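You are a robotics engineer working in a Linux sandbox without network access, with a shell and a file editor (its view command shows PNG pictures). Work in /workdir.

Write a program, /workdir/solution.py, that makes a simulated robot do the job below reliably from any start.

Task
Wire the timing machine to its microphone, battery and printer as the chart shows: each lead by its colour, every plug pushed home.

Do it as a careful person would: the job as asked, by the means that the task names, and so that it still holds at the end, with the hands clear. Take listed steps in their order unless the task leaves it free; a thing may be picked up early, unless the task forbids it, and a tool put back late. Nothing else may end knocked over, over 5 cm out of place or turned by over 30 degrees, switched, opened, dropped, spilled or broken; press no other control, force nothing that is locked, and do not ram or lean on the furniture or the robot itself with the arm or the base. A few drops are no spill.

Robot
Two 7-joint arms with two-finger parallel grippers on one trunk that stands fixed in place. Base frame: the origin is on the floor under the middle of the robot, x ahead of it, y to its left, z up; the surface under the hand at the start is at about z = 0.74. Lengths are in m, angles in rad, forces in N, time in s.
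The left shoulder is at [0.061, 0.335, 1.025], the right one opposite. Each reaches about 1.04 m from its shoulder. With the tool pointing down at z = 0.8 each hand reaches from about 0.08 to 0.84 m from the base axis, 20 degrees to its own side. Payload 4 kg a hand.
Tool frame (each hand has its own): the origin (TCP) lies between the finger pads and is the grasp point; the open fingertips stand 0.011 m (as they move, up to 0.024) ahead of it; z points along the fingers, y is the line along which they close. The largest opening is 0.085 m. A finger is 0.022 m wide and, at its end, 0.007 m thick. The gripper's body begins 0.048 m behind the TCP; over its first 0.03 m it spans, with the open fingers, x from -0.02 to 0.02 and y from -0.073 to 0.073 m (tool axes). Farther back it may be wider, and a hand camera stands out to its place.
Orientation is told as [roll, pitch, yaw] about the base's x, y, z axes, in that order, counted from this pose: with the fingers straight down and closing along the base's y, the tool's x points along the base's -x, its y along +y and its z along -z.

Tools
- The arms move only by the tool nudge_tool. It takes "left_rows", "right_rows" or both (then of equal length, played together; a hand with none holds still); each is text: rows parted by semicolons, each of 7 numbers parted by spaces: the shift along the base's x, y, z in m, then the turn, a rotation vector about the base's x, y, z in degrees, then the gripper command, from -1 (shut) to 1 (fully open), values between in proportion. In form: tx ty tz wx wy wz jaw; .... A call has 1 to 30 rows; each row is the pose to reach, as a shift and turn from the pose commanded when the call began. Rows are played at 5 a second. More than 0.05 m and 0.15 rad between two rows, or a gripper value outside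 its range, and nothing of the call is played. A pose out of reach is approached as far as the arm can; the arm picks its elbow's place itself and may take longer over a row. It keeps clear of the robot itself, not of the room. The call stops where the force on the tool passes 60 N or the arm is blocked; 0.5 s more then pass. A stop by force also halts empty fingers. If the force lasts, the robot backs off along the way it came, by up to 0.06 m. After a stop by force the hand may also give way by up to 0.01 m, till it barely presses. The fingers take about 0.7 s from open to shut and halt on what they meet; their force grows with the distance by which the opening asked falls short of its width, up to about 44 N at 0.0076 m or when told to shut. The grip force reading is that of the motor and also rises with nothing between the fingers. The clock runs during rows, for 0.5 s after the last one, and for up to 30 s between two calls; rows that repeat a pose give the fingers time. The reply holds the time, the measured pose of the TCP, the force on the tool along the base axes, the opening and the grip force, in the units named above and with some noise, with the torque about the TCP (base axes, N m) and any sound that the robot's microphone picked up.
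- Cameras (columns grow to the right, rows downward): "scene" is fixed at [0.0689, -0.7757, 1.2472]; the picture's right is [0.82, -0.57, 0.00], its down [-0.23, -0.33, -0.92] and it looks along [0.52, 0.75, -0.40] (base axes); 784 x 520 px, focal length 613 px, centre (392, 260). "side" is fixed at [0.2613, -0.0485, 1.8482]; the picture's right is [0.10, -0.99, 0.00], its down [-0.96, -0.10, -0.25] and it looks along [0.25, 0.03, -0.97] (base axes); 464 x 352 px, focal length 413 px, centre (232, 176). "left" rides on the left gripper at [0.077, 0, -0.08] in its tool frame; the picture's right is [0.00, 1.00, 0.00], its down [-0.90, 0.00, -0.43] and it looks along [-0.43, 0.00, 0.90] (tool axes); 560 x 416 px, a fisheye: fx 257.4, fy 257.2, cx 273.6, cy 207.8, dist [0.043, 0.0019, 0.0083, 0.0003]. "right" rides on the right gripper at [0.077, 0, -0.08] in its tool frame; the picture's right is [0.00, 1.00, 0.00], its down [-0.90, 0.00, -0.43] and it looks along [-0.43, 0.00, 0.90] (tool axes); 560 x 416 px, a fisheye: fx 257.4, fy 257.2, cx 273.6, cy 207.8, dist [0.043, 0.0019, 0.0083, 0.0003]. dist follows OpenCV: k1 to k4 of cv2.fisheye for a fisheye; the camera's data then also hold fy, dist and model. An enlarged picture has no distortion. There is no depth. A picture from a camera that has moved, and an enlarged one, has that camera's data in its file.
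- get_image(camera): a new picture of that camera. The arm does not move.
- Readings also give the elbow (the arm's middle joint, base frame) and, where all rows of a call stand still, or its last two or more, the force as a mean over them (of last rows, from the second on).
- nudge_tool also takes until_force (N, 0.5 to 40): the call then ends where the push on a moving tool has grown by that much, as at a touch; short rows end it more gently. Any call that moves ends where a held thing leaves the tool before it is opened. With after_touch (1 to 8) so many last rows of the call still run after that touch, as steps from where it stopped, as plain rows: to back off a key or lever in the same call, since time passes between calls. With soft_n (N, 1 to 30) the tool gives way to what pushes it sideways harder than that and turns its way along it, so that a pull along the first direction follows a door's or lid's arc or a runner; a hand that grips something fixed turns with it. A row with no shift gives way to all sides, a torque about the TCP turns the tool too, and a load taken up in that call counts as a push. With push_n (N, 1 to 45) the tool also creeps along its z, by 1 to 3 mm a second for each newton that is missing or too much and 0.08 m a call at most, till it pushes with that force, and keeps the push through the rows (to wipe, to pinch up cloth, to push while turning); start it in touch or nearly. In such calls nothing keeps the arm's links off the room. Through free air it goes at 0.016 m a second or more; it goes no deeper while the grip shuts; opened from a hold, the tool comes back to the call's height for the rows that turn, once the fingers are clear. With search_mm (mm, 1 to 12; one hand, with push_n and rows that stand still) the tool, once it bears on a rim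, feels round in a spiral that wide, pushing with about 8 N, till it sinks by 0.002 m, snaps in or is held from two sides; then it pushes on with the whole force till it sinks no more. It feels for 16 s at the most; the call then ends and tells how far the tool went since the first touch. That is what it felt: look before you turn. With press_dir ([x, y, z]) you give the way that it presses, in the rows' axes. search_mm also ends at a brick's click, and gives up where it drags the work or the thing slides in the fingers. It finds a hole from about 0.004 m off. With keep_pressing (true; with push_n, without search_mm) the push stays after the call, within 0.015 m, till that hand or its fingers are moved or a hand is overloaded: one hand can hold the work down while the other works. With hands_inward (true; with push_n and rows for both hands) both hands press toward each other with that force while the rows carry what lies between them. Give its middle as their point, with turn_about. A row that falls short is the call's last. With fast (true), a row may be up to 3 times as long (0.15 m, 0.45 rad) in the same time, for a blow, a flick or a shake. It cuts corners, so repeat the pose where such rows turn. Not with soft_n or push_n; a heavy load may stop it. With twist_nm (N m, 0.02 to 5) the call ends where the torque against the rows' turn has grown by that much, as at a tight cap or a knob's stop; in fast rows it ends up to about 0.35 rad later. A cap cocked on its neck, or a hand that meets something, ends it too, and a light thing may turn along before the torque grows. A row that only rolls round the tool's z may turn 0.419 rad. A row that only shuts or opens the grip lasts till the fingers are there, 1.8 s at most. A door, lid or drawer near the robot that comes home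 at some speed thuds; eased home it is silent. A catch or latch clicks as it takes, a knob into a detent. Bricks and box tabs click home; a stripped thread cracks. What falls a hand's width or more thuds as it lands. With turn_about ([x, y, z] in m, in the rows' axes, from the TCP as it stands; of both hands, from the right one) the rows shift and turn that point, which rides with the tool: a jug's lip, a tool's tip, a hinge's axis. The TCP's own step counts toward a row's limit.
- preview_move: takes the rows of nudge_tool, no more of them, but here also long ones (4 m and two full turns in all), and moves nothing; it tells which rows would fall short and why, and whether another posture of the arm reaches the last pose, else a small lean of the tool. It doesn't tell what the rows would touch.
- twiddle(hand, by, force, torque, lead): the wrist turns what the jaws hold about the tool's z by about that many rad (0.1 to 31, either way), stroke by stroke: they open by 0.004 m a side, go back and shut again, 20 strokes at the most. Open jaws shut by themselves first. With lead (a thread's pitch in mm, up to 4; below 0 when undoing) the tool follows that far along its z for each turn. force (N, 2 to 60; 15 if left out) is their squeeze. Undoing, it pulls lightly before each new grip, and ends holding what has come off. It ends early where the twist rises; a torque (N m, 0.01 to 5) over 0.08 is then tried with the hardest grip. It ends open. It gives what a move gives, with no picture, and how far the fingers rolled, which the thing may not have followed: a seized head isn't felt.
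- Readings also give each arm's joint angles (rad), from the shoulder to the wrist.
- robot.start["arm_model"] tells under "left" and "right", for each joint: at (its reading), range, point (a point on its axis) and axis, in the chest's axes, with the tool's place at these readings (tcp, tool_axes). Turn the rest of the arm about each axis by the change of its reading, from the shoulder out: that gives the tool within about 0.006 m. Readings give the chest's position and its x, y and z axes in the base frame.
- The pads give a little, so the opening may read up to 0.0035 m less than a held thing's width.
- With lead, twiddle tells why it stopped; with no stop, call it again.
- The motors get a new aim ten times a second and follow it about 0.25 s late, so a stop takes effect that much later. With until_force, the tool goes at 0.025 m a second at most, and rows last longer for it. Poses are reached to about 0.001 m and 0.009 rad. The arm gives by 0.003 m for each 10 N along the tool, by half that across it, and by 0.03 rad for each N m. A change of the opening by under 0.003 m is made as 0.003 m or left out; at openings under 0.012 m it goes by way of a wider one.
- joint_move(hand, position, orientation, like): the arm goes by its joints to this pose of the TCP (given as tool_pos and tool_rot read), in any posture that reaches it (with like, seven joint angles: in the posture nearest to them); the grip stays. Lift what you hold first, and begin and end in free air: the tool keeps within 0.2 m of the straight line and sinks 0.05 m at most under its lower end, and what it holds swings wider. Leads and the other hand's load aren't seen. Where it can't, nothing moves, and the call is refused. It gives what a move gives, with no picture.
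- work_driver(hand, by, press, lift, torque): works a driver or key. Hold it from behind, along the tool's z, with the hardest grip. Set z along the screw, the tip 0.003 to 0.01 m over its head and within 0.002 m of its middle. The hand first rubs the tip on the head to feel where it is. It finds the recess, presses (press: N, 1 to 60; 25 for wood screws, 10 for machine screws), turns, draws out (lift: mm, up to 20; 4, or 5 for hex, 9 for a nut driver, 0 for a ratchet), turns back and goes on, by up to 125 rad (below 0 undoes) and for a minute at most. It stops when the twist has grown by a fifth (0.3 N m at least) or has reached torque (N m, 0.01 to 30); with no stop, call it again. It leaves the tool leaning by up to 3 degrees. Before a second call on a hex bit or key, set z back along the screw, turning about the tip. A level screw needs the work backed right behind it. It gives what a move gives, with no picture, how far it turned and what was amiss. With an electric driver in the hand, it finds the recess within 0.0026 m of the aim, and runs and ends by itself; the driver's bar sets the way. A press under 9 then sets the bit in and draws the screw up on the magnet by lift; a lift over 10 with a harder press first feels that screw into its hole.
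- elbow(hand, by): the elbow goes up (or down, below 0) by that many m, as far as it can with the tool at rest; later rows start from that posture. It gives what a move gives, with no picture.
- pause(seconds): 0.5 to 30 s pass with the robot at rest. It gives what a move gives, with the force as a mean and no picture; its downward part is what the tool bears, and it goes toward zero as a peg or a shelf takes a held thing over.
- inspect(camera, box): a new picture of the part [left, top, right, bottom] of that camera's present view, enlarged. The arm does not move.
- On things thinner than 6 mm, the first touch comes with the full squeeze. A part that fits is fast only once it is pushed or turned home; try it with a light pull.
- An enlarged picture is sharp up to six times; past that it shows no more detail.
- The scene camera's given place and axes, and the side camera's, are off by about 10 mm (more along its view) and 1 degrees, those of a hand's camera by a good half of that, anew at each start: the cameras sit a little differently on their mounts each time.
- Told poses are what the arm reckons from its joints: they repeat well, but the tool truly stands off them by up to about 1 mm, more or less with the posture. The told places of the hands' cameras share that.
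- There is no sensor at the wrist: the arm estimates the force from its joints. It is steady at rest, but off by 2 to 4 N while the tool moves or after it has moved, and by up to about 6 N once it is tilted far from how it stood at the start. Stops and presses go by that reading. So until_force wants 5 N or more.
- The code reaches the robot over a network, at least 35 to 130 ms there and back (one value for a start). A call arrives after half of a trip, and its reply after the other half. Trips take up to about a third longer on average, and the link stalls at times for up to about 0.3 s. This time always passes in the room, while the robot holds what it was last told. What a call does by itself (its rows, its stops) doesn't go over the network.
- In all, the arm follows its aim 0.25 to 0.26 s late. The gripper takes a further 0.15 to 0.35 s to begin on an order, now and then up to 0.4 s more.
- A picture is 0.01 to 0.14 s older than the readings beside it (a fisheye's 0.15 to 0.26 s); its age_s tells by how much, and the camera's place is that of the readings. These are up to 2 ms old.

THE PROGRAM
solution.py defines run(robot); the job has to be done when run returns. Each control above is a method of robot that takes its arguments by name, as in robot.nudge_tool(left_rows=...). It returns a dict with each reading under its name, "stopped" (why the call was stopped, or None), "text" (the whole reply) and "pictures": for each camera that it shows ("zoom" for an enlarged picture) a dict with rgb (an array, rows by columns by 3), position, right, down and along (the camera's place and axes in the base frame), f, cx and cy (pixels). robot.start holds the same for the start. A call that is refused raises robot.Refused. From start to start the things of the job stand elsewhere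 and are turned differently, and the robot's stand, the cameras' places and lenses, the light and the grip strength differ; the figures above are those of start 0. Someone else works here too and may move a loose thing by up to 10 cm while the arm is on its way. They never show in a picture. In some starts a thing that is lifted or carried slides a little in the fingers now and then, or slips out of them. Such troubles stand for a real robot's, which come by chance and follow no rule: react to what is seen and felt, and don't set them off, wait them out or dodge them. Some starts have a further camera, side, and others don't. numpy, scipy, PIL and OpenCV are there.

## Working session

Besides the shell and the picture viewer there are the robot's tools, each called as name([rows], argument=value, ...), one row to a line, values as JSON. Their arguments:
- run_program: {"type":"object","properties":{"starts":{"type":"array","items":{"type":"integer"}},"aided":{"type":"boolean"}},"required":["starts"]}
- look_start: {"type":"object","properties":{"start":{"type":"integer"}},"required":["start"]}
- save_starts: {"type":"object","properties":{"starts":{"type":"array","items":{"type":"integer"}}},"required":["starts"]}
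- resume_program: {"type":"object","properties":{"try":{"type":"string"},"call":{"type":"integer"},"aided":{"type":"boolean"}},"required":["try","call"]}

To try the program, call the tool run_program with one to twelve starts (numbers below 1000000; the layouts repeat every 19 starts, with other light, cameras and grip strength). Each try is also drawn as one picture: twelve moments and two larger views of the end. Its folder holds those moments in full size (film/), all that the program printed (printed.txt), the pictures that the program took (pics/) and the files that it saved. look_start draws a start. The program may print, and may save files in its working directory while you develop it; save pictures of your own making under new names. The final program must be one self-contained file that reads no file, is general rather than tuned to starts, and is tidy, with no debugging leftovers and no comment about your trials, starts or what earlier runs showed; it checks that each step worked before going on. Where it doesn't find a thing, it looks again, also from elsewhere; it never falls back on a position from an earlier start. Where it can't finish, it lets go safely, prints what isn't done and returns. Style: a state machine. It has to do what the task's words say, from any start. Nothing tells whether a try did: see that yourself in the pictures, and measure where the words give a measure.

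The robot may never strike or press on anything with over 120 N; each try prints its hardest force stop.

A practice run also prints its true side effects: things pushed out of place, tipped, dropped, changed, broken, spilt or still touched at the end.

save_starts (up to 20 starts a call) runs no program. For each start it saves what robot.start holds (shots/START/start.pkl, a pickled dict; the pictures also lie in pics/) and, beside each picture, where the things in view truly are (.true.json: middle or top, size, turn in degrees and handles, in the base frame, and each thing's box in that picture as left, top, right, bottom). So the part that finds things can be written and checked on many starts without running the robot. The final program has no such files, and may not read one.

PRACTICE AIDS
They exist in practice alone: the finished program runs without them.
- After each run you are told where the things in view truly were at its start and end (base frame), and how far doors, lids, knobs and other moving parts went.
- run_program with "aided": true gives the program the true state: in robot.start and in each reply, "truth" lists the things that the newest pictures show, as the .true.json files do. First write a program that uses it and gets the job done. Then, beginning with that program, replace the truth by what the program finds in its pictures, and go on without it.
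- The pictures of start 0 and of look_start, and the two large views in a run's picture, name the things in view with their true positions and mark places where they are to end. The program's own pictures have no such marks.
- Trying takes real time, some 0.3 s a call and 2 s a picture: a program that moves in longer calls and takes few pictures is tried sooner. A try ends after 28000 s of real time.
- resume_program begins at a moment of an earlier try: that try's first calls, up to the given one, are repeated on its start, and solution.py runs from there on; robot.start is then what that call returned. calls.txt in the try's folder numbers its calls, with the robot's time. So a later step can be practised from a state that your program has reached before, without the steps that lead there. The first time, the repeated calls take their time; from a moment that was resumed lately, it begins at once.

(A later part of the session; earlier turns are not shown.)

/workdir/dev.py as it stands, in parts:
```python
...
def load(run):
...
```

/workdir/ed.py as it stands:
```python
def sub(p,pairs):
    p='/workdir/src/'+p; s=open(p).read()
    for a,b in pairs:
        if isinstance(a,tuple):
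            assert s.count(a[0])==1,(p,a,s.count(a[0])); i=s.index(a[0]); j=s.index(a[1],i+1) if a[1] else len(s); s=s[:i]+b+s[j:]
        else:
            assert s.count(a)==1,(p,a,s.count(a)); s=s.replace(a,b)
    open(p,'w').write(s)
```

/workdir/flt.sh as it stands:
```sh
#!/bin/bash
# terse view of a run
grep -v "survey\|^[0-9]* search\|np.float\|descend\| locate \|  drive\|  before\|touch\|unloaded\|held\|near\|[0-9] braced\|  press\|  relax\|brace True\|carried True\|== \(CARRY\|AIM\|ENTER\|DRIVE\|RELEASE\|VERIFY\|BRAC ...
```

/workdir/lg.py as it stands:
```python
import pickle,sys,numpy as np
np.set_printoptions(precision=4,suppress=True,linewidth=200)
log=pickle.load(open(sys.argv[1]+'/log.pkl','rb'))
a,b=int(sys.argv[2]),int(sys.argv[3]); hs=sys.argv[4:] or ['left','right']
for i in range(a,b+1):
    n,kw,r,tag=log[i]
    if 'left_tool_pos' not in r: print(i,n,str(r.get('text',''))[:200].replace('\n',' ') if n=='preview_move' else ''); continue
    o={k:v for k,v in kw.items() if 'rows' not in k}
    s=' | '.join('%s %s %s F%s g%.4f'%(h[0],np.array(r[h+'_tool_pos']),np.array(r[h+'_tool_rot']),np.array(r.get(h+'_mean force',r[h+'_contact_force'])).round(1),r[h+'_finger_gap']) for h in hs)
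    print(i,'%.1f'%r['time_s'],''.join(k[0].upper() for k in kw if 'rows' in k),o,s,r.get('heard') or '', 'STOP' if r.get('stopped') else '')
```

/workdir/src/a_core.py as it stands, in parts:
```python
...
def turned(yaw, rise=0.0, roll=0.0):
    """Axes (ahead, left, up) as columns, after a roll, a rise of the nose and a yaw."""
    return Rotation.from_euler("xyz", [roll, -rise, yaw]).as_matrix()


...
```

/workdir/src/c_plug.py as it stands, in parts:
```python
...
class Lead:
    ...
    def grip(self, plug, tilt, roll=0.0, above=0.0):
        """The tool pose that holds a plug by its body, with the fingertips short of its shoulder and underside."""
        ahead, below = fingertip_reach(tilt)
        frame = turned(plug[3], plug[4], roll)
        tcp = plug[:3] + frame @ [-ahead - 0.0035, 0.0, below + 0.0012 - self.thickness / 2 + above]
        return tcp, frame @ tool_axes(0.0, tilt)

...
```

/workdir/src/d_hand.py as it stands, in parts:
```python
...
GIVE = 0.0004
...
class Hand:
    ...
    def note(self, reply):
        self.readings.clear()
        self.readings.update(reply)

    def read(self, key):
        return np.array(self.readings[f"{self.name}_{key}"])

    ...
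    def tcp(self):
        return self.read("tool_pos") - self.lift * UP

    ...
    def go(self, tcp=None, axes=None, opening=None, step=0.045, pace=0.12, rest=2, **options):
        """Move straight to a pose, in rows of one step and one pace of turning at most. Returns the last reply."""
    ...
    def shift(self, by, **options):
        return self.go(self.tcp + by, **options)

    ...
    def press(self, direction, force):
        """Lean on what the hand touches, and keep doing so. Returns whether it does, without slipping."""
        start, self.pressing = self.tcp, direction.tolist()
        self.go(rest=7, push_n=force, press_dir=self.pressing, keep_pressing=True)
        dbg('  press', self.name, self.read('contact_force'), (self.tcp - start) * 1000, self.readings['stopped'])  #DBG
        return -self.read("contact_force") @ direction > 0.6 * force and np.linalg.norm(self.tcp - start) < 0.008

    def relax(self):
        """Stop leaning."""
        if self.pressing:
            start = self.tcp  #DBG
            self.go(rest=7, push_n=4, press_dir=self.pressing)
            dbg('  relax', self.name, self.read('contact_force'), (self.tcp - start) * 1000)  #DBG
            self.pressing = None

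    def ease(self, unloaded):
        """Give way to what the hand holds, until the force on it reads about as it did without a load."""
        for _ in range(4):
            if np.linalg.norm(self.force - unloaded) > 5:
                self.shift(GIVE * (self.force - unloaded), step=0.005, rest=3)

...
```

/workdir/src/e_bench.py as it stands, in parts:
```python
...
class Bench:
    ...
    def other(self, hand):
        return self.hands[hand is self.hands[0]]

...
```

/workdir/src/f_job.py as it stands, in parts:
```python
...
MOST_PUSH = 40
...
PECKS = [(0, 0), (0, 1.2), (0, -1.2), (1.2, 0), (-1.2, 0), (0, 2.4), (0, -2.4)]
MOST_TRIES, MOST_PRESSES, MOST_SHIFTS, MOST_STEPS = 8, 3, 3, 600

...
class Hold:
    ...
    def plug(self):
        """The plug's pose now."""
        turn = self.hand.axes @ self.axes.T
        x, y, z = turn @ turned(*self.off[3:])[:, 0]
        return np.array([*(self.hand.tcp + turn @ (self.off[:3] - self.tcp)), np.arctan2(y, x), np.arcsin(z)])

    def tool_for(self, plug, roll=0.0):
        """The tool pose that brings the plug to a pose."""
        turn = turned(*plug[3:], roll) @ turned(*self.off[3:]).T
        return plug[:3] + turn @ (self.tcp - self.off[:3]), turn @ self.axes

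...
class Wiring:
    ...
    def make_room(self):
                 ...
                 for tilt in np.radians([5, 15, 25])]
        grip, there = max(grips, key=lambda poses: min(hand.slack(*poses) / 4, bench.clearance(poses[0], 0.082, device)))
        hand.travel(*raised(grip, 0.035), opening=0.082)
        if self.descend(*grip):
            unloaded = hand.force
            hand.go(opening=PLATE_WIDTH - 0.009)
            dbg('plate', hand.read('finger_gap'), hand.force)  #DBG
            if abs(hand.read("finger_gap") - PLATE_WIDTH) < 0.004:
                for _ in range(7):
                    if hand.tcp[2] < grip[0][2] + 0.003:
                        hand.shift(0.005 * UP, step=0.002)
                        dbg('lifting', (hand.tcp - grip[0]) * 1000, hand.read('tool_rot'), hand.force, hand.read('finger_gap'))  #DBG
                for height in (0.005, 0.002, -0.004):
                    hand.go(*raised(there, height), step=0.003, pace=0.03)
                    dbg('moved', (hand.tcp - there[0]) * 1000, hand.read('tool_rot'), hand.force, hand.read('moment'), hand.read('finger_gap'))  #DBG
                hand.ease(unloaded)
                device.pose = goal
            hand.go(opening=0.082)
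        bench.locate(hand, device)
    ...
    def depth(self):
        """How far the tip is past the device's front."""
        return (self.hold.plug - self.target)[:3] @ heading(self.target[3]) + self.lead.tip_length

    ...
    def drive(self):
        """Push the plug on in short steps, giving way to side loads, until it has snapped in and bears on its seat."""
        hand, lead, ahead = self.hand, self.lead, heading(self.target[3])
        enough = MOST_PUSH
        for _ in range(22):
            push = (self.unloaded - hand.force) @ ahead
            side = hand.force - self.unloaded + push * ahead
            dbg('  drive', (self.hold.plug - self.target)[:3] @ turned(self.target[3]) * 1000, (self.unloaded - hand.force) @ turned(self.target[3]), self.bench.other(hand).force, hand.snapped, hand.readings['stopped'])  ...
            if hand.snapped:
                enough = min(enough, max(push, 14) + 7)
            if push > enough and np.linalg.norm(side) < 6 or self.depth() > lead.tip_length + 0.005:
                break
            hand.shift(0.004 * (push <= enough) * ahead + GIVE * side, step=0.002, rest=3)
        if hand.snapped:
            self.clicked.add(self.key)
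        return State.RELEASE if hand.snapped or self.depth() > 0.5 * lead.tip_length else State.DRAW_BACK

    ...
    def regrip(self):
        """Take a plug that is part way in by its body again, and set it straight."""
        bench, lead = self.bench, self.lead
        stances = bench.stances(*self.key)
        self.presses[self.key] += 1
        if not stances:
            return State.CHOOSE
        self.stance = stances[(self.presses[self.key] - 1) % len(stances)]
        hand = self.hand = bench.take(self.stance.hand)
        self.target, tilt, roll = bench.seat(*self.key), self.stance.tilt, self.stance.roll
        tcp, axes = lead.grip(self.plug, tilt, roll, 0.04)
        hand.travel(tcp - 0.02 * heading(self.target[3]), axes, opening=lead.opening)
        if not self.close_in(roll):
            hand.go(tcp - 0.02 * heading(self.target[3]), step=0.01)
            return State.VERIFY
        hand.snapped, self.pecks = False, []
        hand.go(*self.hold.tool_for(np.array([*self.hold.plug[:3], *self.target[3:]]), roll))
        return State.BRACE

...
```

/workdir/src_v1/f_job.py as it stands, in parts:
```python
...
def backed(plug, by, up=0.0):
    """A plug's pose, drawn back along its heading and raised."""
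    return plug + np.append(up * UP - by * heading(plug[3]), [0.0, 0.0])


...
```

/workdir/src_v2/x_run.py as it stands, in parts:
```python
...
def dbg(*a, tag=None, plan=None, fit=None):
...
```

resume_program(try="014_start9", call=208, aided=true)

```text
start 9: the program ran to its end; ended at 384 s after 35 calls; force stops 0; side effects: tm timer is still touched; tm white lead a is still touched; picture: runs/015_start9/film.png
truly, at the start (base frame, m): yellow lead middle [0.469, 0.201, 0.743]; yellow plug middle [0.551, 0.284, 0.746], turned -66.0 degrees; yellow plug middle [0.584, 0.207, 0.746], turned -64.0 degrees; blue lead middle [0.453, 0.091, 0.743]; blue plug middle [0.564, 0.119, 0.746], turned -93.0 degrees; blue plug middle [0.553, 0.05, 0.746], turned -94.0 degrees; red lead middle [0.534, -0.103, 0.743]; red plug middle [0.643, -0.084, 0.746], turned -99.0 degrees; red plug middle [0.629, -0.167, 0.746], turned -105.0 degrees; white lead middle [0.538, -0.095, 0.745]; white plug middle [0.639, -0.05, 0.745], turned -89.0 degrees; white plug middle [0.643, -0.134, 0.745], turned -90.0 degrees; green lead middle [0.521, -0.289, 0.743]; green plug middle [0.634, -0.282, 0.746], turned -109.0 degrees; green plug middle [0.606, -0.362, 0.746], turned -109.0 degrees; timing machine middle [0.754, 0.036, 0.811], turned -96.0 degrees
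truly, at the end (base frame, m): yellow lead middle [0.469, 0.201, 0.743]; yellow plug middle [0.551, 0.284, 0.746], turned -66.0 degrees; yellow plug middle [0.584, 0.207, 0.746], turned -64.0 degrees; blue lead middle [0.594, 0.185, 0.757]; blue plug middle [0.747, 0.228, 0.78], turned -72.0 degrees; blue plug middle [0.568, 0.044, 0.746], turned -164.0 degrees; red lead middle [0.534, -0.103, 0.743]; red plug middle [0.643, -0.084, 0.746], turned -99.0 degrees; red plug middle [0.629, -0.167, 0.746], turned -105.0 degrees; white lead middle [0.545, -0.07, 0.753]; white plug middle [0.65, -0.03, 0.778], turned -96.0 degrees; white plug middle [0.644, -0.133, 0.745], turned -97.0 degrees; green lead middle [0.521, -0.289, 0.743]; green plug middle [0.634, -0.282, 0.746], turned -109.0 degrees; green plug middle [0.606, -0.362, 0.746], turned -109.0 degrees; timing machine middle [0.754, 0.036, 0.811], turned -96.0 degrees
.6] 42 
  pause t336.6 [ 0.7623 -0.0407  0.907 ] [ 0.38   0.293 -1.145] [10.8 -2.3 34.6] 42 
  other t338.0 [ 0.7623 -0.0407  0.907 ] [ 0.38   0.291 -1.145] [10.7 -2.2 34.5] 42 
  other t339.4 [ 0.7623 -0.0407  0.907 ] [ 0.38   0.291 -1.145] [10.7 -2.3 34.5] 42 
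  relax t341.5 [ 0.7634 -0.0402  0.9069] [ 0.327  0.302 -1.152] [ 2.1 -1.1  4.4] None 
press 42 5 t343.1 [ 0.7622 -0.0407  0.9069] [ 0.373  0.295 -1.145] [10.7 -0.8 28.9] 42 
  pause t344.7 [ 0.7618 -0.0407  0.9069] [ 0.387  0.291 -1.141] [13.1 -1.7 37.7] 42 
  other t346.8 [ 0.7618 -0.0407  0.9069] [ 0.387  0.291 -1.143] [12.9 -1.8 37.7] 42 
  other t348.1 [ 0.7618 -0.0407  0.9069] [ 0.387  0.291 -1.143] [12.9 -1.8 37.7] 42 
  relax t350.3 [ 0.7632 -0.0401  0.9073] [ 0.328  0.3   -1.152] [ 2.4 -0.9  4.6] None 
press 36 7 t352.3 [ 0.7621 -0.0404  0.9072] [ 0.377  0.293 -1.144] [10.6 -1.5 32.4] 36 
  pause t353.9 [ 0.7621 -0.0404  0.9072] [ 0.377  0.293 -1.145] [10.5 -1.4 32.4] 36 
  other t355.2 [ 0.7621 -0.0404  0.9072] [ 0.377  0.293 -1.145] [10.4 -1.4 32.3] 36 
  other t356.6 [ 0.7621 -0.0404  0.9072] [ 0.377  0.293 -1.145] [10.5 -1.4 32.4] 36 
  relax t358.8 [ 0.7633 -0.0403  0.9071] [ 0.327  0.302 -1.152] [ 1.6 -1.2  4.4] None 
press 33 7 t360.8 [ 0.762  -0.0405  0.907 ] [ 0.374  0.295 -1.143] [10.1 -0.5 30. ] 33 
  pause t362.3 [ 0.762  -0.0405  0.907 ] [ 0.374  0.295 -1.145] [10.1 -0.5 30. ] 33 
  other t363.7 [ 0.762  -0.0405  0.907 ] [ 0.372  0.295 -1.145] [10.1 -0.5 30. ] 33 
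  other t365.1 [ 0.762  -0.0405  0.907 ] [ 0.372  0.295 -1.145] [10.1 -0.6 30. ] 33 
  relax t367.2 [ 0.7632 -0.0404  0.9072] [ 0.323  0.302 -1.152] [ 1.4 -1.4  4.2] None 
press 30 7 t369.2 [ 0.7621 -0.0404  0.9069] [ 0.365  0.295 -1.147] [ 9.2 -2.7 26.8] 30 
  pause t370.8 [ 0.7621 -0.0404  0.9069] [ 0.365  0.295 -1.147] [ 9.3 -2.7 26.8] 30 
  other t372.1 [ 0.7621 -0.0404  0.9069] [ 0.365  0.295 -1.147] [ 9.2 -2.7 26.8] 30 
  other t373.5 [ 0.7621 -0.0404  0.9069] [ 0.365  0.295 -1.147] [ 9.2 -2.7 26.8] 30 
  relax t375.7 [ 0.7631 -0.0402  0.9072] [ 0.325  0.3   -1.152] [ 2.3 -2.7  4.2] None 
press 27 7 t377.6 [ 0.7622 -0.0406  0.907 ] [ 0.361  0.295 -1.147] [ 9.4 -1.9 24.2] 27 
  pause t379.2 [ 0.7622 -0.0406  0.907 ] [ 0.361  0.295 -1.147] [ 9.5 -1.9 24.1] 27 
  other t380.6 [ 0.7622 -0.0406  0.907 ] [ 0.361  0.295 -1.147] [ 9.4 -1.9 24.1] 27 
  other t381.9 [ 0.7621 -0.0406  0.907 ] [ 0.361  0.295 -1.147] [ 9.4 -2.  24.1] 27 
  relax t384.1 [ 0.7632 -0.0403  0.907 ] [ 0.323  0.302 -1.152] [ 1.1 -1.6  4.9] None
```

```bash
cd /workdir && head -14 runs/015_start9/printed.txt; grep "  drive\|== DRIVE\|unloaded" runs/014_start17/dbg.txt | cut -c1-130 | head -60
```

```text
start t326.6 [ 0.7636 -0.0404  0.9072] [ 0.32   0.302 -1.152] [ 0.  -0.1  0.2] None stopped in row 9 (right hand): the force on the tool changed by as muc
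press 42 1 t327.4 [ 0.7634 -0.0404  0.9072] [ 0.33   0.302 -1.152] [2.9 0.5 5.5] 42 
  pause t329.0 [ 0.7629 -0.0406  0.9071] [ 0.352  0.297 -1.147] [ 5.2 -2.  19.4] 42 
  other t330.3 [ 0.7629 -0.0406  0.9071] [ 0.352  0.297 -1.148] [ 5.2 -1.9 19.4] 42 
  other t331.7 [ 0.7629 -0.0406  0.9071] [ 0.352  0.297 -1.148] [ 5.2 -2.  19.4] 42 
  relax t333.9 [ 0.7634 -0.0406  0.9072] [ 0.328  0.302 -1.15 ] [2.  0.3 4. ] None 
press 42 3 t335.0 [ 0.7627 -0.0407  0.9071] [ 0.358  0.297 -1.147] [ 8.1 -0.7 21.6] 42 
  pause t336.6 [ 0.7623 -0.0407  0.907 ] [ 0.38   0.293 -1.145] [10.8 -2.3 34.6] 42 
  other t338.0 [ 0.7623 -0.0407  0.907 ] [ 0.38   0.291 -1.145] [10.7 -2.2 34.5] 42 
  other t339.4 [ 0.7623 -0.0407  0.907 ] [ 0.38   0.291 -1.145] [10.7 -2.3 34.5] 42 
  relax t341.5 [ 0.7634 -0.0402  0.9069] [ 0.327  0.302 -1.152] [ 2.1 -1.1  4.4] None 
press 42 5 t343.1 [ 0.7622 -0.0407  0.9069] [ 0.373  0.295 -1.145] [10.7 -0.8 28.9] 42 
  pause t344.7 [ 0.7618 -0.0407  0.9069] [ 0.387  0.291 -1.141] [13.1 -1.7 37.7] 42 
  other t346.8 [ 0.7618 -0.0407  0.9069] [ 0.387  0.291 -1.143] [12.9 -1.8 37.7] 42 
126 == DRIVE yellow 1 right
126   drive [-20.961   0.282  -0.145] [ 3.519  1.387 -2.93 ] [10.26  3.08 41.16] False None
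127   drive [-19.563   0.342  -0.061] [ 7.112  2.257 -3.08 ] [10.35  3.14 41.05] False None
128   drive [-15.075  -0.065   0.292] [ 4.845 -0.633 -0.52 ] [10.2   3.05 41.17] False None
129   drive [-13.524   0.104   0.131] [ 8.883  2.28  -0.34 ] [10.29  3.1  41.05] False None
130   drive [-12.94    0.078   0.508] [13.454  2.996 -2.71 ] [10.53  3.04 40.92] False None
131   drive [-12.3     0.06    0.625] [16.763  3.092 -1.69 ] [10.59  3.02 40.83] False None
132   drive [-11.899  -0.006   0.811] [19.18   3.416 -0.88 ] [10.65  3.01 40.75] False None
133   drive [-6.732 -0.276  0.656] [18.815 -0.095  0.06 ] [10.56  2.92 40.84] False None
134   drive [-2.218 -0.464  0.956] [17.99  -0.224  0.22 ] [10.53  2.91 40.84] True None
135   drive [-1.332 -0.208  0.757] [21.949  1.805 -1.02 ] [10.68  2.91 40.73] True None
136   drive [-1.282 -0.067  0.598] [27.449  3.015 -2.23 ] [10.89  2.95 40.56] True None
139 unloaded [ 7.052 -2.421  1.47 ]
182 == DRIVE yellow 0 right
182   drive [-19.815  -0.01   -0.062] [2.707 1.589 0.78 ] [ 6.2   2.1  42.73] False None
183   drive [-17.975   0.269   0.094] [3.944 1.368 0.65 ] [ 6.25  2.09 42.7 ] False None
184   drive [-14.159  -0.081   0.094] [3.716 1.217 0.42 ] [ 6.21  2.09 42.71] False None
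185   drive [-12.994  -0.117   0.127] [ 7.221  2.132 -0.37 ] [ 6.3   2.1  42.59] False None
186   drive [-12.111  -0.185   0.183] [ 9.485  2.598 -0.75 ] [ 6.34  2.12 42.53] False None
187   drive [-11.394  -0.177   0.081] [13.029  3.115 -1.33 ] [ 6.49  2.08 42.39] False None
188   drive [-7.66  -0.071  0.187] [13.369  2.037 -1.31 ] [ 6.44  2.05 42.43] False None
189   drive [-4.587 -0.157 -0.008] [13.816  0.349 -1.16 ] [ 6.4   2.04 42.5 ] False None
190   drive [-1.448 -0.117  0.092] [14.014  0.14  -0.56 ] [ 6.42  1.99 42.45] True None
191   drive [-1.114 -0.069  0.119] [17.916  2.678 -1.9  ] [ 6.58  2.01 42.27] True None
192   drive [-1.098 -0.227 -0.004] [21.139  3.23  -1.55 ] [ 6.65  2.03 42.21] True None
196 unloaded [ 6.074 -2.118  0.73 ]
239 == DRIVE blue 1 right
239   drive [-7.848 -0.123 -0.385] [3.655 3.378 0.17 ] [ 8.22  3.66 41.23] False None
240   drive [-4.871 -0.344 -0.33 ] [4.675 1.617 0.52 ] [ 8.24  3.61 41.25] False None
241   drive [-3.748 -0.05  -0.397] [ 9.42   2.627 -1.95 ] [ 8.49  3.53 41.01] False None
242   drive [-2.548 -0.12  -0.207] [12.467  2.57  -1.95 ] [ 8.63  3.44 40.91] False None
243   drive [ 0.923 -0.272 -0.351] [12.829  0.535 -0.27 ] [ 8.54  3.43 41.04] True None
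244   drive [ 1.474 -0.214 -0.595] [17.233  2.359 -1.64 ] [ 8.76  3.36 40.8 ] True None
245   drive [ 1.464 -0.223 -0.604] [21.236  2.    -0.99 ] [ 8.87  3.32 40.72] True None
248 unloaded [ 6.641 -0.657  0.79 ]
291 == DRIVE white 1 left
291   drive [-6.501 -0.305  0.223] [ 8.494 -5.73  -1.42 ] [ 6.05 -2.29 42.35] False None
292   drive [-5.155  0.125  0.109] [10.401 -1.99  -0.86 ] [ 6.11 -2.23 42.35] False None
293   drive [-1.682 -0.115  0.064] [12.496 -2.126 -0.24 ] [ 6.08 -2.2  42.34] False None
294   drive [-0.139  0.095  0.118] [14.004 -1.471 -0.07 ] [ 6.15 -2.12 42.21] True None
295   drive [-0.041  0.027  0.105] [21.695 -4.71  -1.95 ] [ 6.4  -2.15 41.96] True None
297 unloaded [5.24 3.97 1.56]
338 == DRIVE white 0 right
338   drive [-6.903  0.496  0.201] [ 8.008 -0.149 -1.97 ] [ 7.32  1.4  41.09] False None
339   drive [-5.258  0.238  0.537] [11.867  2.147 -3.03 ] [ 7.48  1.37 40.96] False None
340   drive [-1.1    0.334  0.394] [12.917  0.778 -1.52 ] [ 7.44  1.32 41.05] True None
341   drive [-0.217  0.305  0.187] [15.282  0.536 -0.66 ] [ 7.53  1.25 40.96] True None
342   drive [-0.19   0.506  0.238] [21.827  2.596 -2.3  ] [ 7.82  1.24 40.75] True None
344 unloaded [ 6.096 -1.967  1.54 ]
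385 == DRIVE green 0 left
385   drive [-7.513  0.188  0.426] [ 6.44  -1.662 -4.68 ] [ 2.44 -3.6  44.09] False None
386   drive [-6.18   0.129  0.563] [ 9.136 -3.403 -2.01 ] [ 2.48 -3.62 44.07] False None
387   drive [-5.789  0.286  0.442] [13.102 -0.712  0.34 ] [ 2.55 -3.54 44.  ] False None
388   drive [-4.642  0.083  0.402] [16.629 -1.459 -2.16 ] [ 2.73 -3.55 43.85] False None
389   drive [-0.745  0.225  0.282] [14.611 -2.371 -0.37 ] [ 2.7  -3.6  43.88] True None
390   drive [-0.661  0.045  0.082] [19.878 -3.6   -1.45 ] [ 2.91 -3.51 43.68] True None
391   drive [-0.245  0.119  0.103] [23.557 -2.303 -0.22 ] [ 2.97 -3.48 43.55] True None
394 unloaded [6.903 0.521 0.87 ]
437 == DRIVE green 1 left
437   drive [-6.213 -0.255  0.034] [ 4.764 -5.348 -3.42 ] [ 5.74 -2.2  42.64] False None
```

```bash
cd /workdir && python3 lg.py runs/014_start9 72 89 left | cut -c1-150; python3 - <<'E'
import pickle
log=pickle.load(open('/workdir/runs/014_start9/log.pkl','rb'))
for i in (75,76,77,78,81,82):
    n,kw,r,tag=log[i]; print(i,kw['left_rows'][-100:],r.get('stopped'),r['left_joint angles'],r['left_moment'],[k for k in r if 'left' not in k and 'right' not in k])
E
grep -n "lifting\|moved\|goal\|plate\|locate micro" runs/014_start17/dbg.txt | head -20 | cut -c1-150; grep "locate micro" runs/014_start9/dbg.txt | head -4| cut -c1-150
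```

```text
72 86.5 L {'until_force': 9} l [0.8052 0.2391 0.8555] [ 0.    -0.438  0.569] F[-0.4 -0.8 -0.1] g0.0824  
73 88.5 L {'until_force': 7} l [0.8054 0.2392 0.85  ] [ 0.    -0.438  0.569] F[-0.8 -0.8  1. ] g0.0824  
74 90.1 L {} l [0.805  0.2397 0.8502] [ 0.    -0.438  0.56 ] F[-1.3 -0.6  0.9] g0.0721  
75 91.7 L {} l [0.8047 0.2396 0.8501] [ 0.001 -0.435  0.558] F[-0.9 -0.7 -7.2] g0.0721  
76 93.2 L {} l [0.8044 0.2394 0.8501] [ 0.002 -0.429  0.558] F[ -0.9  -0.7 -11.2] g0.0721  
77 94.8 L {} l [0.8038 0.2396 0.8502] [ 0.002 -0.424  0.557] F[  1.5  -1.5 -11.6] g0.0721  
78 96.3 L {} l [0.8026 0.2394 0.8505] [ 0.003 -0.419  0.559] F[  1.6  -0.5 -11.3] g0.0721  
79 97.9 L {} l [0.8022 0.2393 0.8506] [ 0.007 -0.414  0.56 ] F[  2.2   0.7 -11.6] g0.0721  
80 100.0 L {} l [0.8017 0.2396 0.8504] [ 0.005 -0.41   0.564] F[  2.3   0.  -12.4] g0.0721  STOP
81 101.6 L {} l [0.8017 0.2394 0.8505] [ 0.005 -0.406  0.562] F[-1.3 -0.9 -9.8] g0.0721  
82 104.9 L {} l [0.7839 0.2702 0.8504] [ 0.004 -0.433  0.251] F[ -0.7  -3.7 -13.8] g0.0721  
83 106.1 L {} l [0.7844 0.2704 0.8505] [ 0.002 -0.431  0.252] F[ -1.7  -1.7 -14.1] g0.0721  
84 107.5 L {} l [0.7852 0.2706 0.8503] [ 0.002 -0.44   0.251] F[ -2.1  -0.5 -12.5] g0.0721  
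85 109.0 L {} l [0.7853 0.2707 0.8502] [-0.002 -0.449  0.251] F[-3.4 -0.2 -0.8] g0.0721  
86 110.4 L {} l [0.7854 0.2707 0.8504] [-0.002 -0.45   0.253] F[-0.8 -0.6 -0.5] g0.0829  
87 111.5 L {} l [0.7852 0.2702 0.9312] [-0.002 -0.45   0.253] F[0.6 0.1 0.6] g0.0829  
88 113.6 L {} l [0.656  0.2367 0.9296] [-0.002 -0.349  0.246] F[ 0.4 -0.9 -1.2] g0.0853  
89 inspect 
75 0000 0.00500 0.00000 0.00000 0.00000 0.48235;0.00000 0.00000 0.00500 0.00000 0.00000 0.00000 0.48235 None [-0.059, 1.204, -0.981, 0.883, 1.333, 1.264, 1.829] [0.1, -0.33, 0.05] ['stopped', 'time_s', 'chest position', 'chest axes', 'truth', 'pictures']
76 0000 0.00500 0.00000 0.00000 0.00000 0.48235;0.00000 0.00000 0.00500 0.00000 0.00000 0.00000 0.48235 None [-0.058, 1.204, -0.983, 0.876, 1.328, 1.267, 1.834] [0.04, -0.24, 0.16] ['stopped', 'time_s', 'chest position', 'chest axes', 'truth', 'pictures']
77 0000 0.00500 0.00000 0.00000 0.00000 0.48235;0.00000 0.00000 0.00500 0.00000 0.00000 0.00000 0.48235 None [-0.059, 1.204, -0.984, 0.874, 1.325, 1.269, 1.841] [0.3, -0.15, -0.01] ['stopped', 'time_s', 'chest position', 'chest axes', 'truth', 'pictures']
78 0000 0.00500 0.00000 0.00000 0.00000 0.48235;0.00000 0.00000 0.00500 0.00000 0.00000 0.00000 0.48235 None [-0.059, 1.206, -0.986, 0.869, 1.318, 1.276, 1.845] [-0.08, -0.37, 0.04] ['stopped', 'time_s', 'chest position', 'chest axes', 'truth', 'pictures']
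81 0000 0.00500 0.00000 0.00000 0.00000 0.48235;0.00000 0.00000 0.00500 0.00000 0.00000 0.00000 0.48235 None [-0.054, 1.204, -0.972, 0.853, 1.295, 1.279, 1.859] [0.09, -0.29, 0.06] ['stopped', 'time_s', 'chest position', 'chest axes', 'stops so far', 'truth', 'pictures']
82 00398 0.44835 -1.70678 -17.96823 0.48235;-0.01699 0.03085 0.00398 0.44835 -1.70678 -17.96823 0.48235 None [-0.26, 1.147, -1.052, 1.15, 1.351, 1.098, 2.051] [0.39, -0.16, 0.33] ['stopped', 'time_s', 'chest position', 'chest axes', 'stops so far', 'truth', 'pictures']
28:68 locate microphone 5 [0.561 0.277 0.038 0.   ] [-4.417  2.267  5.633  0.002] 0.9409 0.2097
31:70 locate microphone 5 [ 0.561  0.277  0.038 -0.   ] [-0.204  0.055  0.545 -0.025] 0.9411 0.2024
32:70 goal [ 0.561  0.277  0.038 -0.   ] [ 0.562  0.289 -0.172  0.   ]
34:76 plate 0.072 [ 1.06  1.97 -0.37]
35:77 lifting [ 0.176  0.032 -0.588] [ 0.    -0.08   0.042] [  1.75  -0.49 -10.61] 0.072
36:78 lifting [-0.724  0.332  1.912] [ 0.    -0.082  0.042] [ -0.28  -0.44 -18.46] 0.072
37:79 lifting [ 0.276  0.132 15.212] [ 0.    -0.082  0.044] [ -1.71   0.08 -18.54] 0.072
38:80 moved [0.161 0.371 4.512] [-0.002 -0.086 -0.18 ] [  0.76   1.06 -17.96] [-0.21  0.17  0.08] 0.072
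39:81 moved [-0.239 -0.229  2.512] [ 0.    -0.091 -0.169] [  0.    -0.13 -18.16] [-0.08  0.04  0.1 ] 0.072
40:82 moved [ 0.761 -0.829 -0.388] [ 0.    -0.089 -0.169] [  0.21  -0.62 -11.08] [-0.17 -0.04  0.21] 0.072
41:88 locate microphone 5 [ 0.563  0.289 -0.179 -0.   ] [ 1.136  0.093 -7.309 -0.006] 0.9721 0.2072
93:156 locate microphone 5 [ 0.563  0.287 -0.173 -0.   ] [ 0.482 -2.152  6.328 -0.012] 0.9699 0.2679
130:208 locate microphone 3 [ 0.563  0.289 -0.18   0.   ] [-0.756  1.962 -7.241  0.003] 0.9512 0.1164
358:512 locate microphone 3 [ 0.564  0.288 -0.169  0.   ] [ 0.789 -1.01  11.183  0.009] 0.9399 0.2366
369:530 locate microphone 3 [ 0.563  0.288 -0.178  0.   ] [-0.544 -0.191 -9.102  0.011] 0.9382 0.2696
404:580 locate microphone 2 [ 0.564  0.288 -0.171 -0.   ] [ 0.614  0.898  6.727 -0.002] 0.9163 0.0629
444:632 locate microphone 2 [ 0.563  0.289 -0.175 -0.   ] [-0.357  0.354 -3.465 -0.003] 0.9159 0.0854
66 locate microphone 5 [ 0.761  0.211  0.565 -0.   ] [ -8.172  -1.752 -16.869  -0.021] 0.9189 0.1788
68 locate microphone 5 [ 0.76   0.211  0.564 -0.   ] [-0.223 -0.103 -0.545 -0.009] 0.9228 0.2227
89 locate microphone 5 [ 0.734  0.256  0.254 -0.   ] [ 0.4   -0.886  3.839 -0.009] 0.9718 0.1641
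101 locate microphone 5 [0.734 0.257 0.254 0.   ] [ 0.046  0.453 -0.057  0.031] 0.9764 0.3228
```

```bash
cd /workdir && awk '$1>=796 && $1<=880' runs/014_start9/dbg.txt | grep -v survey | cut -c1-170
```

```text
796 touch [ 0.772 -0.177 -1.902]
797   press left [-1.  -0.8  0.2] [-1.4  1.3 -0.8] stopped in row 8 (left hand): the arm was blocked (hand on something outside); the commanded pose is now the measured o
797 brace False [-0.004  0.078  0.094] [ 0.52  -0.681 -0.515] [0.783 0.139 0.606]
798   relax left [-0.7 -0.5  4. ] [0. 0. 0.]
802 NOT BRACED
802 == AIM green 1 right
803 socket [-0.029 -0.379  0.494] 0.9447
803 held 0.011 [-2.172 -0.864  0.494] [ 0.036 -1.176] 1.0000
803 == ENTER green 1 right
806   before [-3.542 -0.206 -0.525] [-0.445 -0.159]
807 entry (0, 0) [ 2.582 -0.015  0.221] [0.846 0.071 0.91 ] True
807 == DRIVE green 1 right
807   drive [-7.418 -0.015  0.221] [0.846 0.071 0.91 ] [-1.8 -1.5 -0.2] False stopped in row 10 (right hand): the force on the tool changed by as much as was asked; the c
808   drive [-7.354 -0.028  0.19 ] [ 7.998  2.774 -1.06 ] [-1.76 -1.37 -0.22] False None
809   drive [-6.386  0.055  0.178] [12.922  2.827 -2.06 ] [-1.78 -1.39 -0.27] False None
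810   drive [-0.935 -1.004 -0.822] [ 9.779  1.378 -0.5  ] [-1.77 -1.41 -0.3 ] False None
811   drive [ 1.922 -2.182 -0.866] [8.727 1.093 0.77 ] [-1.77 -1.38 -0.3 ] False None
812   drive [ 8.086 -3.437 -1.064] [7.82  1.236 1.13 ] [-1.77 -1.35 -0.3 ] False None
812 == RELEASE green 1 right
813 unloaded [4.658 0.48  0.95 ]
816 == VERIFY green 1 right
819 locate printer 2 [ 0.707 -0.304 -0.385 -0.   ] [ 9.354 -9.21  73.319 -0.005] 0.6829 0.1617
820 examine green 1 [-5.577  0.72  -0.03 ] [-0.075  0.011] 1.0000
820 == REGRIP green 1 right
826 near [ 0.222  0.66  -0.101] [0.254 2.76 ] 1.0000
829 descend [-0.132  0.765  0.622] [-0.45 -0.86 -0.58]
831 held 0.012 [-0.062  0.07  -0.819] [-0.017 -0.174] 1.0000
832 == BRACE green 1 left
836 touch [ 0.544 -1.147  0.38 ]
837   press right [16.6 -6.  37.1] [-1.4  0.7  0.3] None
837 brace True [0.024 0.078 0.094] [ 0.108  0.087 -0.99 ] [-0.989  0.113 -0.098]
837 braced
837 == DRIVE green 1 left
837   drive [-6.26   0.568 -0.044] [-0.024 -0.527  1.85 ] [10.7  -4.54 26.13] False None
838   drive [-6.164  0.051 -0.708] [ 8.714 -3.559 -0.61 ] [17.09 -6.08 36.7 ] False None
839   drive [-5.521 -1.001 -2.297] [13.793 -3.659 -1.27 ] [17.23 -6.15 36.53] False None
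840   drive [-5.644 -1.328 -3.258] [21.172 -4.511 -2.06 ] [17.57 -6.15 36.34] False None
841   drive [-5.011 -1.511 -4.128] [26.804 -4.83  -1.77 ] [17.84 -6.16 36.18] False None
842   drive [-4.034 -1.252 -5.498] [29.812 -4.637 -3.88 ] [18.02 -6.18 36.05] False None
843   drive [-0.968 -1.099 -6.186] [31.616 -1.953 -4.67 ] [18.14 -6.12 36.02] False None
844   drive [ 1.744 -1.084 -6.758] [33.651 -2.37  -4.59 ] [18.26 -6.19 35.91] False None
845   drive [ 3.339 -1.12  -7.262] [36.546 -2.751 -4.74 ] [18.46 -6.2  35.77] False None
846   drive [ 3.383 -1.019 -7.347] [37.888  0.037 -4.61 ] [18.56 -6.15 35.75] False None
847   drive [ 3.518 -1.039 -7.425] [38.094  2.084 -4.85 ] [18.56 -6.09 35.81] False None
848   drive [ 3.214 -0.911 -7.287] [35.148  4.031 -4.42 ] [18.46 -6.08 35.9 ] False stopped in row 6 (left hand): the arm was blocked (hand on something outside); the com
849   drive [ 3.216 -0.926 -7.34 ] [ 7.466 -2.317 -0.94 ] [15.71 -6.68 38.27] False None
850   drive [ 3.216 -0.926 -7.34 ] [ 7.47  -2.326 -0.88 ] [15.7 -6.7 38.3] False None
851   drive [ 3.138 -1.005 -7.341] [12.718 -3.803 -1.02 ] [15.9  -6.76 38.11] False None
852   drive [ 3.22  -1.015 -7.341] [14.775 -4.114 -1.38 ] [16.  -6.8 38.1] False None
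853   drive [ 3.19  -0.955 -7.349] [20.829 -3.744 -2.81 ] [17.01 -6.24 37.59] False None
854   drive [ 3.176 -1.043 -7.318] [21.22  -4.309 -1.88 ] [17.5 -5.8 37.5] False None
855   drive [ 3.184 -1.043 -7.334] [25.151 -3.094 -2.48 ] [17.72 -5.79 37.38] False None
856   drive [ 3.217 -1.059 -7.38 ] [25.779 -2.246 -2.18 ] [17.8 -5.8 37.4] False None
857   drive [ 3.219 -1.091 -7.31 ] [30.492 -3.52  -2.95 ] [18.03 -5.82 37.17] False None
858   drive [ 3.171 -1.097 -7.355] [30.608 -2.448 -3.08 ] [18.  -5.8 37.1] False None
859 == RELEASE green 1 left
863 unloaded [3.771 3.21  2.72 ]
865   relax right [ 1.2 -1.1  3.8] [ 0.7  0.6 -0.1]
870 == VERIFY green 1 left
875 locate printer 2 [ 0.707 -0.304 -0.388 -0.   ] [ 0.263 -0.    -2.93  -0.005] 0.6723 0.1477
876 examine green 1 [-5.87  -0.035 -0.001] [0.027 0.063] 1.0000
876 == REGRIP green 1 left
880 near [ 0.266  0.002 -0.234] [0.412 2.457] 1.0000
```

```bash
cd /workdir && ./flt.sh runs/014_start0 75 | grep -v "socket\|stance\|overhead.*True"; echo;  ./flt.sh runs/014_start17 85 | grep -v "socket\|stance\|overhead.*True"
```

```text
76 == INSPECT yellow 1 right
104 entry (0, 0) [10.246  0.149  0.199] [3.583 0.984 1.53 ] False
125 examine yellow 1 [ 1.258 -0.182 -0.153] [-0.     0.007] 1.0000
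125 == INSPECT yellow 0 left
151 brace False [-0.024  0.057  0.114] [ 0.331  0.442 -0.834] [0.919 0.048 0.39 ]
161 brace False [0.024 0.057 0.114] [ 0.253  0.338 -0.906] [-0.182  0.937  0.299]
165 NOT BRACED
170 entry (0, 0) [11.096 -0.264  0.251] [ 2.991  0.251 -3.49 ] False
185 examine yellow 0 [-9.476 -0.221  0.095] [0.014 0.005] 1.0000
185 == REGRIP yellow 0 left
228 examine yellow 0 [0.708 0.141 0.101] [0.004 0.009] 1.0000
228 == INSPECT blue 0 right
235 overhead [ 0.539  0.151  0.746 -0.223  0.   ] 1.0000 False
235 == FREE blue 0 right
235 free [ 0.539  0.151  0.746 -0.223  0.   ] [ 0.557  0.168  0.746 -0.223  0.   ] 13
236 free by right [0.47  0.166 0.746] -0.2231 0.0000 0.0140 0.0000
242 relay gap 0.003
247 == INSPECT blue 1 right
276 entry (0, 0) [ 5.115 -0.056 -0.303] [ 3.749  0.472 -0.54 ] False
304 examine blue 1 [ 0.516  0.129 -0.129] [ 0.013 -0.022] 0.9922
304 == INSPECT blue 0 right
332 entry (0, 0) [ 4.537  0.023 -0.068] [ 2.734  2.975 -2.6  ] False
357 examine blue 0 [ 0.065 -0.379  0.072] [ 0.011 -0.011] 0.9538
357 == INSPECT red 1 left
385 entry (0, 0) [3.751 0.152 0.221] [ 4.999 -3.248 -2.82 ] False
406 examine red 1 [0.665 0.563 0.149] [0.006 0.005] 1.0000
406 == INSPECT red 0 right
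429 brace False [0.025 0.075 0.142] [ 0.127 -0.254 -0.959] [-0.328 -0.923  0.201]
438 brace False [0.025 0.045 0.142] [ 0.114 -0.08  -0.99 ] [ 0.808 -0.573  0.139]
442 NOT BRACED
447 entry (0, 0) [ 3.796 -0.075  0.062] [ 6.271  2.438 -3.66 ] False
459 examine red 0 [1.215 0.046 0.044] [-0.009  0.004] 1.0000
459 == INSPECT white 1 left
489 entry (0, 0) [ 3.44  -0.135  0.215] [ 9.435 -4.03  -4.07 ] False
509 examine white 1 [-0.987 -0.154  0.108] [ 0.018 -0.014] 1.0000
509 == INSPECT white 0 left
516 overhead [ 0.555 -0.121  0.745  0.666  0.   ] 0.8483 False
516 == FREE white 0 left
516 free [ 0.555 -0.121  0.745  0.666  0.   ] [ 0.562 -0.084  0.745  0.3    0.   ] 23
517 free by left [ 0.513 -0.155  0.745] 0.7179 0.0000 0.0140 0.0000
523 relay gap 0.003
528 == INSPECT white 0 left
557 entry (0, 0) [ 2.614 -0.449  0.144] [ 8.697 -2.368 -3.89 ] False
578 examine white 0 [ 0.298 -0.223  0.027] [ 0.007 -0.014] 0.9370
578 [(10.0, 'green', 0), (0.5, 'green', 1)]
578 == INSPECT green 1 right
604 brace False [0.024 0.078 0.094] [ 0.449 -0.627 -0.636] [0.837 0.046 0.546]
615 brace False [-0.004  0.078  0.094] [ 0.284 -0.717 -0.636] [ 0.234 -0.591  0.772]
619 NOT BRACED
624 entry (0, 0) [ 4.273 -0.11   0.057] [ 6.038  2.142 -2.31 ] False
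636 examine green 1 [-3.332  0.429  0.022] [-0.042  0.007] 1.0000
636 == REGRIP green 1 right
674 examine green 1 [ 0.69   0.09  -0.028] [-0.003  0.012] 1.0000
674 [(-2.5, 'green', 0)]
674 == INSPECT green 0 left
680 [(4.0, 'green', 0)]
682 == INSPECT green 0 right
685 == FREE green 0 right
685 free [ 0.464 -0.201  0.745  1.278  0.   ] [ 0.476 -0.192  0.746  0.3    0.   ] 29
686 free by right [ 0.46  -0.214  0.745] 1.2782 0.0000 0.0200 -0.2094
692 relay gap 0.011
697 [(3.5, 'green', 0)]
697 == INSPECT green 0 left
705 [(6.5, 'green', 0)]
705 == INSPECT green 0 right
730 brace False [0.026 0.085 0.07 ] [ 0.261 -0.486 -0.834] [ 0.394 -0.735  0.552]
739 brace False [-0.004  0.085  0.07 ] [ 0.284 -0.313 -0.906] [-0.093 -0.95   0.299]
743 NOT BRACED
748 entry (0, 0) [ 3.678  0.748 -0.083] [ 7.007  0.396 -3.3  ] False
760 examine green 0 [-3.502  0.221 -0.015] [-0.07  -0.008] 1.0000
760 == REGRIP green 0 right
803 examine green 0 [ 0.43  -0.206  0.   ] [-0.005  0.015] 1.0000
803 == CHECK green 0 left
808 examine yellow 0 [ 0.136 -0.506  0.072] [-0.004  0.008] 1.0000
809 examine blue 0 [-0.145 -0.734  0.091] [ 0.011 -0.011] 0.9462
812 examine yellow 1 [ 0.768  0.384 -0.14 ] [-0.007  0.002] 1.0000
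813 examine blue 1 [-0.039  0.418 -0.107] [-0.02 -0.01] 1.0000
814 examine red 0 [ 0.511  0.124 -0.011] [0.004 0.016] 1.0000
815 examine white 0 [ 0.013 -0.037  0.028] [ 0.01  -0.005] 0.9453
820 examine red 1 [-0.152 -0.148  0.125] [-0.011  0.01 ] 1.0000
821 examine green 0 [ 0.026 -0.11  -0.024] [-0.006  0.01 ] 1.0000
824 examine white 1 [-0.277 -0.288  0.068] [-0.019 -0.   ] 1.0000
825 examine green 1 [ 0.674 -0.355  0.024] [0.005 0.02 ] 1.0000
825 == FINISH green 1 left

88 == SCAN None None left
98 == INSPECT yellow 1 right
126 entry (0, 0) [ 9.039  0.282 -0.145] [ 3.519  1.387 -2.93 ] False
152 examine yellow 1 [ 0.589 -0.033 -0.141] [0.006 0.01 ] 1.0000
152 == INSPECT yellow 0 right
182 entry (0, 0) [10.185 -0.01  -0.062] [2.707 1.589 0.78 ] False
209 examine yellow 0 [ 0.365 -0.33   0.048] [0.01  0.009] 1.0000
209 == INSPECT blue 1 right
239 entry (0, 0) [ 5.152 -0.123 -0.385] [3.655 3.378 0.17 ] False
261 examine blue 1 [ 0.562 -0.023 -0.191] [ 0.02  -0.012] 0.9615
261 == INSPECT white 1 left
291 entry (0, 0) [ 2.499 -0.305  0.223] [ 8.494 -5.73  -1.42 ] False
310 examine white 1 [ 0.091 -0.358  0.083] [ 0.017 -0.012] 1.0000
310 == INSPECT white 0 right
338 entry (0, 0) [2.097 0.496 0.201] [ 8.008 -0.149 -1.97 ] False
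357 examine white 0 [ 0.204  0.524 -0.108] [ 0.013 -0.014] 0.9370
357 == INSPECT green 0 left
385 entry (0, 0) [2.487 0.188 0.426] [ 6.44  -1.662 -4.68 ] False
407 examine green 0 [ 0.131 -0.147  0.041] [-0.009  0.011] 1.0000
407 == INSPECT green 1 left
437 entry (0, 0) [ 3.787 -0.255  0.034] [ 4.764 -5.348 -3.42 ] False
459 examine green 1 [0.804 0.119 0.014] [-0.011  0.007] 1.0000
459 == INSPECT red 0 right
487 entry (0, 0) [ 2.484  0.108 -0.355] [ 6.74   1.547 -1.55 ] False
508 examine red 0 [ 0.365  0.004 -0.041] [0.013 0.026] 1.0000
508 == INSPECT blue 0 right
515 overhead [0.427 0.193 0.746 0.203 0.   ] 0.9859 False
515 == FREE blue 0 right
515 free [0.427 0.193 0.746 0.203 0.   ] [0.471 0.245 0.746 0.203 0.   ] 32
516 free by right [0.375 0.181 0.746] 0.2641 0.0000 0.0140 0.0000
522 relay gap 0.003
527 == INSPECT blue 0 right
556 entry (0, 0) [ 4.94   0.154 -0.603] [1.578 0.944 0.31 ] False
581 examine blue 0 [ 0.057 -0.212  0.107] [ 0.012 -0.011] 0.9385
581 [(7.5, 'red', 1)]
581 == INSPECT red 1 right
611 entry (0, 0) [ 4.755 -0.086  0.365] [ 7.594  0.249 -3.69 ] False
628 examine red 1 [ 0.636 -0.067  0.136] [-0.001  0.006] 1.0000
628 == CHECK red 1 right
633 examine yellow 0 [ 0.646 -0.556  0.055] [0.006 0.011] 1.0000
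634 examine blue 0 [ 0.509 -0.371  0.117] [ 0.015 -0.008] 0.9385
637 examine yellow 1 [ 0.908 -0.005 -0.111] [0.001 0.019] 1.0000
638 examine blue 1 [ 0.39  -0.232 -0.151] [0.009 0.001] 0.9922
639 examine red 0 [ 0.649 -0.237 -0.005] [0.012 0.029] 1.0000
640 examine white 0 [ 0.302 -0.041 -0.029] [ 0.032 -0.007] 0.9297
645 examine red 1 [ 0.223 -0.298  0.111] [-0.003  0.007] 1.0000
646 examine green 0 [ 0.06  -0.491  0.039] [0.007 0.013] 1.0000
649 examine white 1 [-0.172  0.05   0.016] [-0.028 -0.006] 1.0000
650 examine green 1 [ 0.783  0.012 -0.025] [-0.006  0.015] 1.0000
650 == FINISH green 1 right
```

```bash
cd /workdir && python3 - <<'E'
from ed import sub
sub('d_hand.py',[
(("        start, self.pressing = self.tcp, direction.tolist()","    def relax("),'''        start, self.pressing = self.tcp, direction.tolist()
        # A stretched arm counts as blocked if the push builds up fully within the call, so the rest comes after it.
        for rest in (3, 2, 1):
            if not self.go(rest=rest, push_n=force, press_dir=self.pressing, keep_pressing=True)["stopped"]:
                break
            dbg('  BLOCKED', rest)  #DBG
        self.note(self.robot.pause(seconds=1.0))
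        dbg('  press', self.name, self.read('contact_force'), (self.tcp - start) * 1000)  #DBG
        return -self.read("contact_force") @ direction > 0.45 * force and np.linalg.norm(self.tcp - start) < 0.008

'''),
])
sub('f_job.py',[
("MOST_TRIES, MOST_PRESSES, MOST_SHIFTS, MOST_STEPS = 8, 3, 3, 600","MOST_TRIES, MOST_PRESSES, MOST_SHIFTS, MOST_STEPS = 12, 4, 3, 700"),
("                for _ in range(7):\n                    if hand.tcp[2] < grip[0][2] + 0.003:\n","                for _ in range(4):\n                    if hand.tcp[2] < grip[0][2] + 0.003 and (unloaded - hand.force)[2] < 15:\n"),
(("        enough = MOST_PUSH\n","        if hand.snapped:\n            self.clicked"),'''        start, enough = hand.tcp, MOST_PUSH
        for _ in range(20):
            push = (self.unloaded - hand.force) @ ahead
            aside = GIVE * (hand.force - self.unloaded) - (hand.tcp - start)
            aside -= (aside @ ahead) * ahead
            dbg('  drive', (self.hold.plug - self.target)[:3] @ turned(self.target[3]) * 1000, (self.unloaded - hand.force) @ turned(self.target[3]), self.bench.other(hand).force, hand.snapped, bool(hand.readings['stopped']))  #DBG
            if hand.snapped:
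                enough = min(enough, max(push, 14) + 7)
            if push > enough and np.linalg.norm(aside) < 0.002 or self.depth() > lead.tip_length + 0.004:
                break
            if hand.shift(0.004 * (push <= enough) * ahead + 0.8 * aside, step=0.002, rest=3)["stopped"]:
                break
'''),
("        hand.go(*self.hold.tool_for(np.array([*self.hold.plug[:3], *self.target[3:]]), roll))\n",
'''        plug = self.hold.plug
        gap = self.lead.tip_length - self.depth()
        self.target[:3] = plug[:3] + gap * turned(*plug[3:])[:, 0]
        hand.go(*self.hold.tool_for(backed(self.target, gap), roll))
'''),
])
E
./mk.sh
```

```text
(no output)
```

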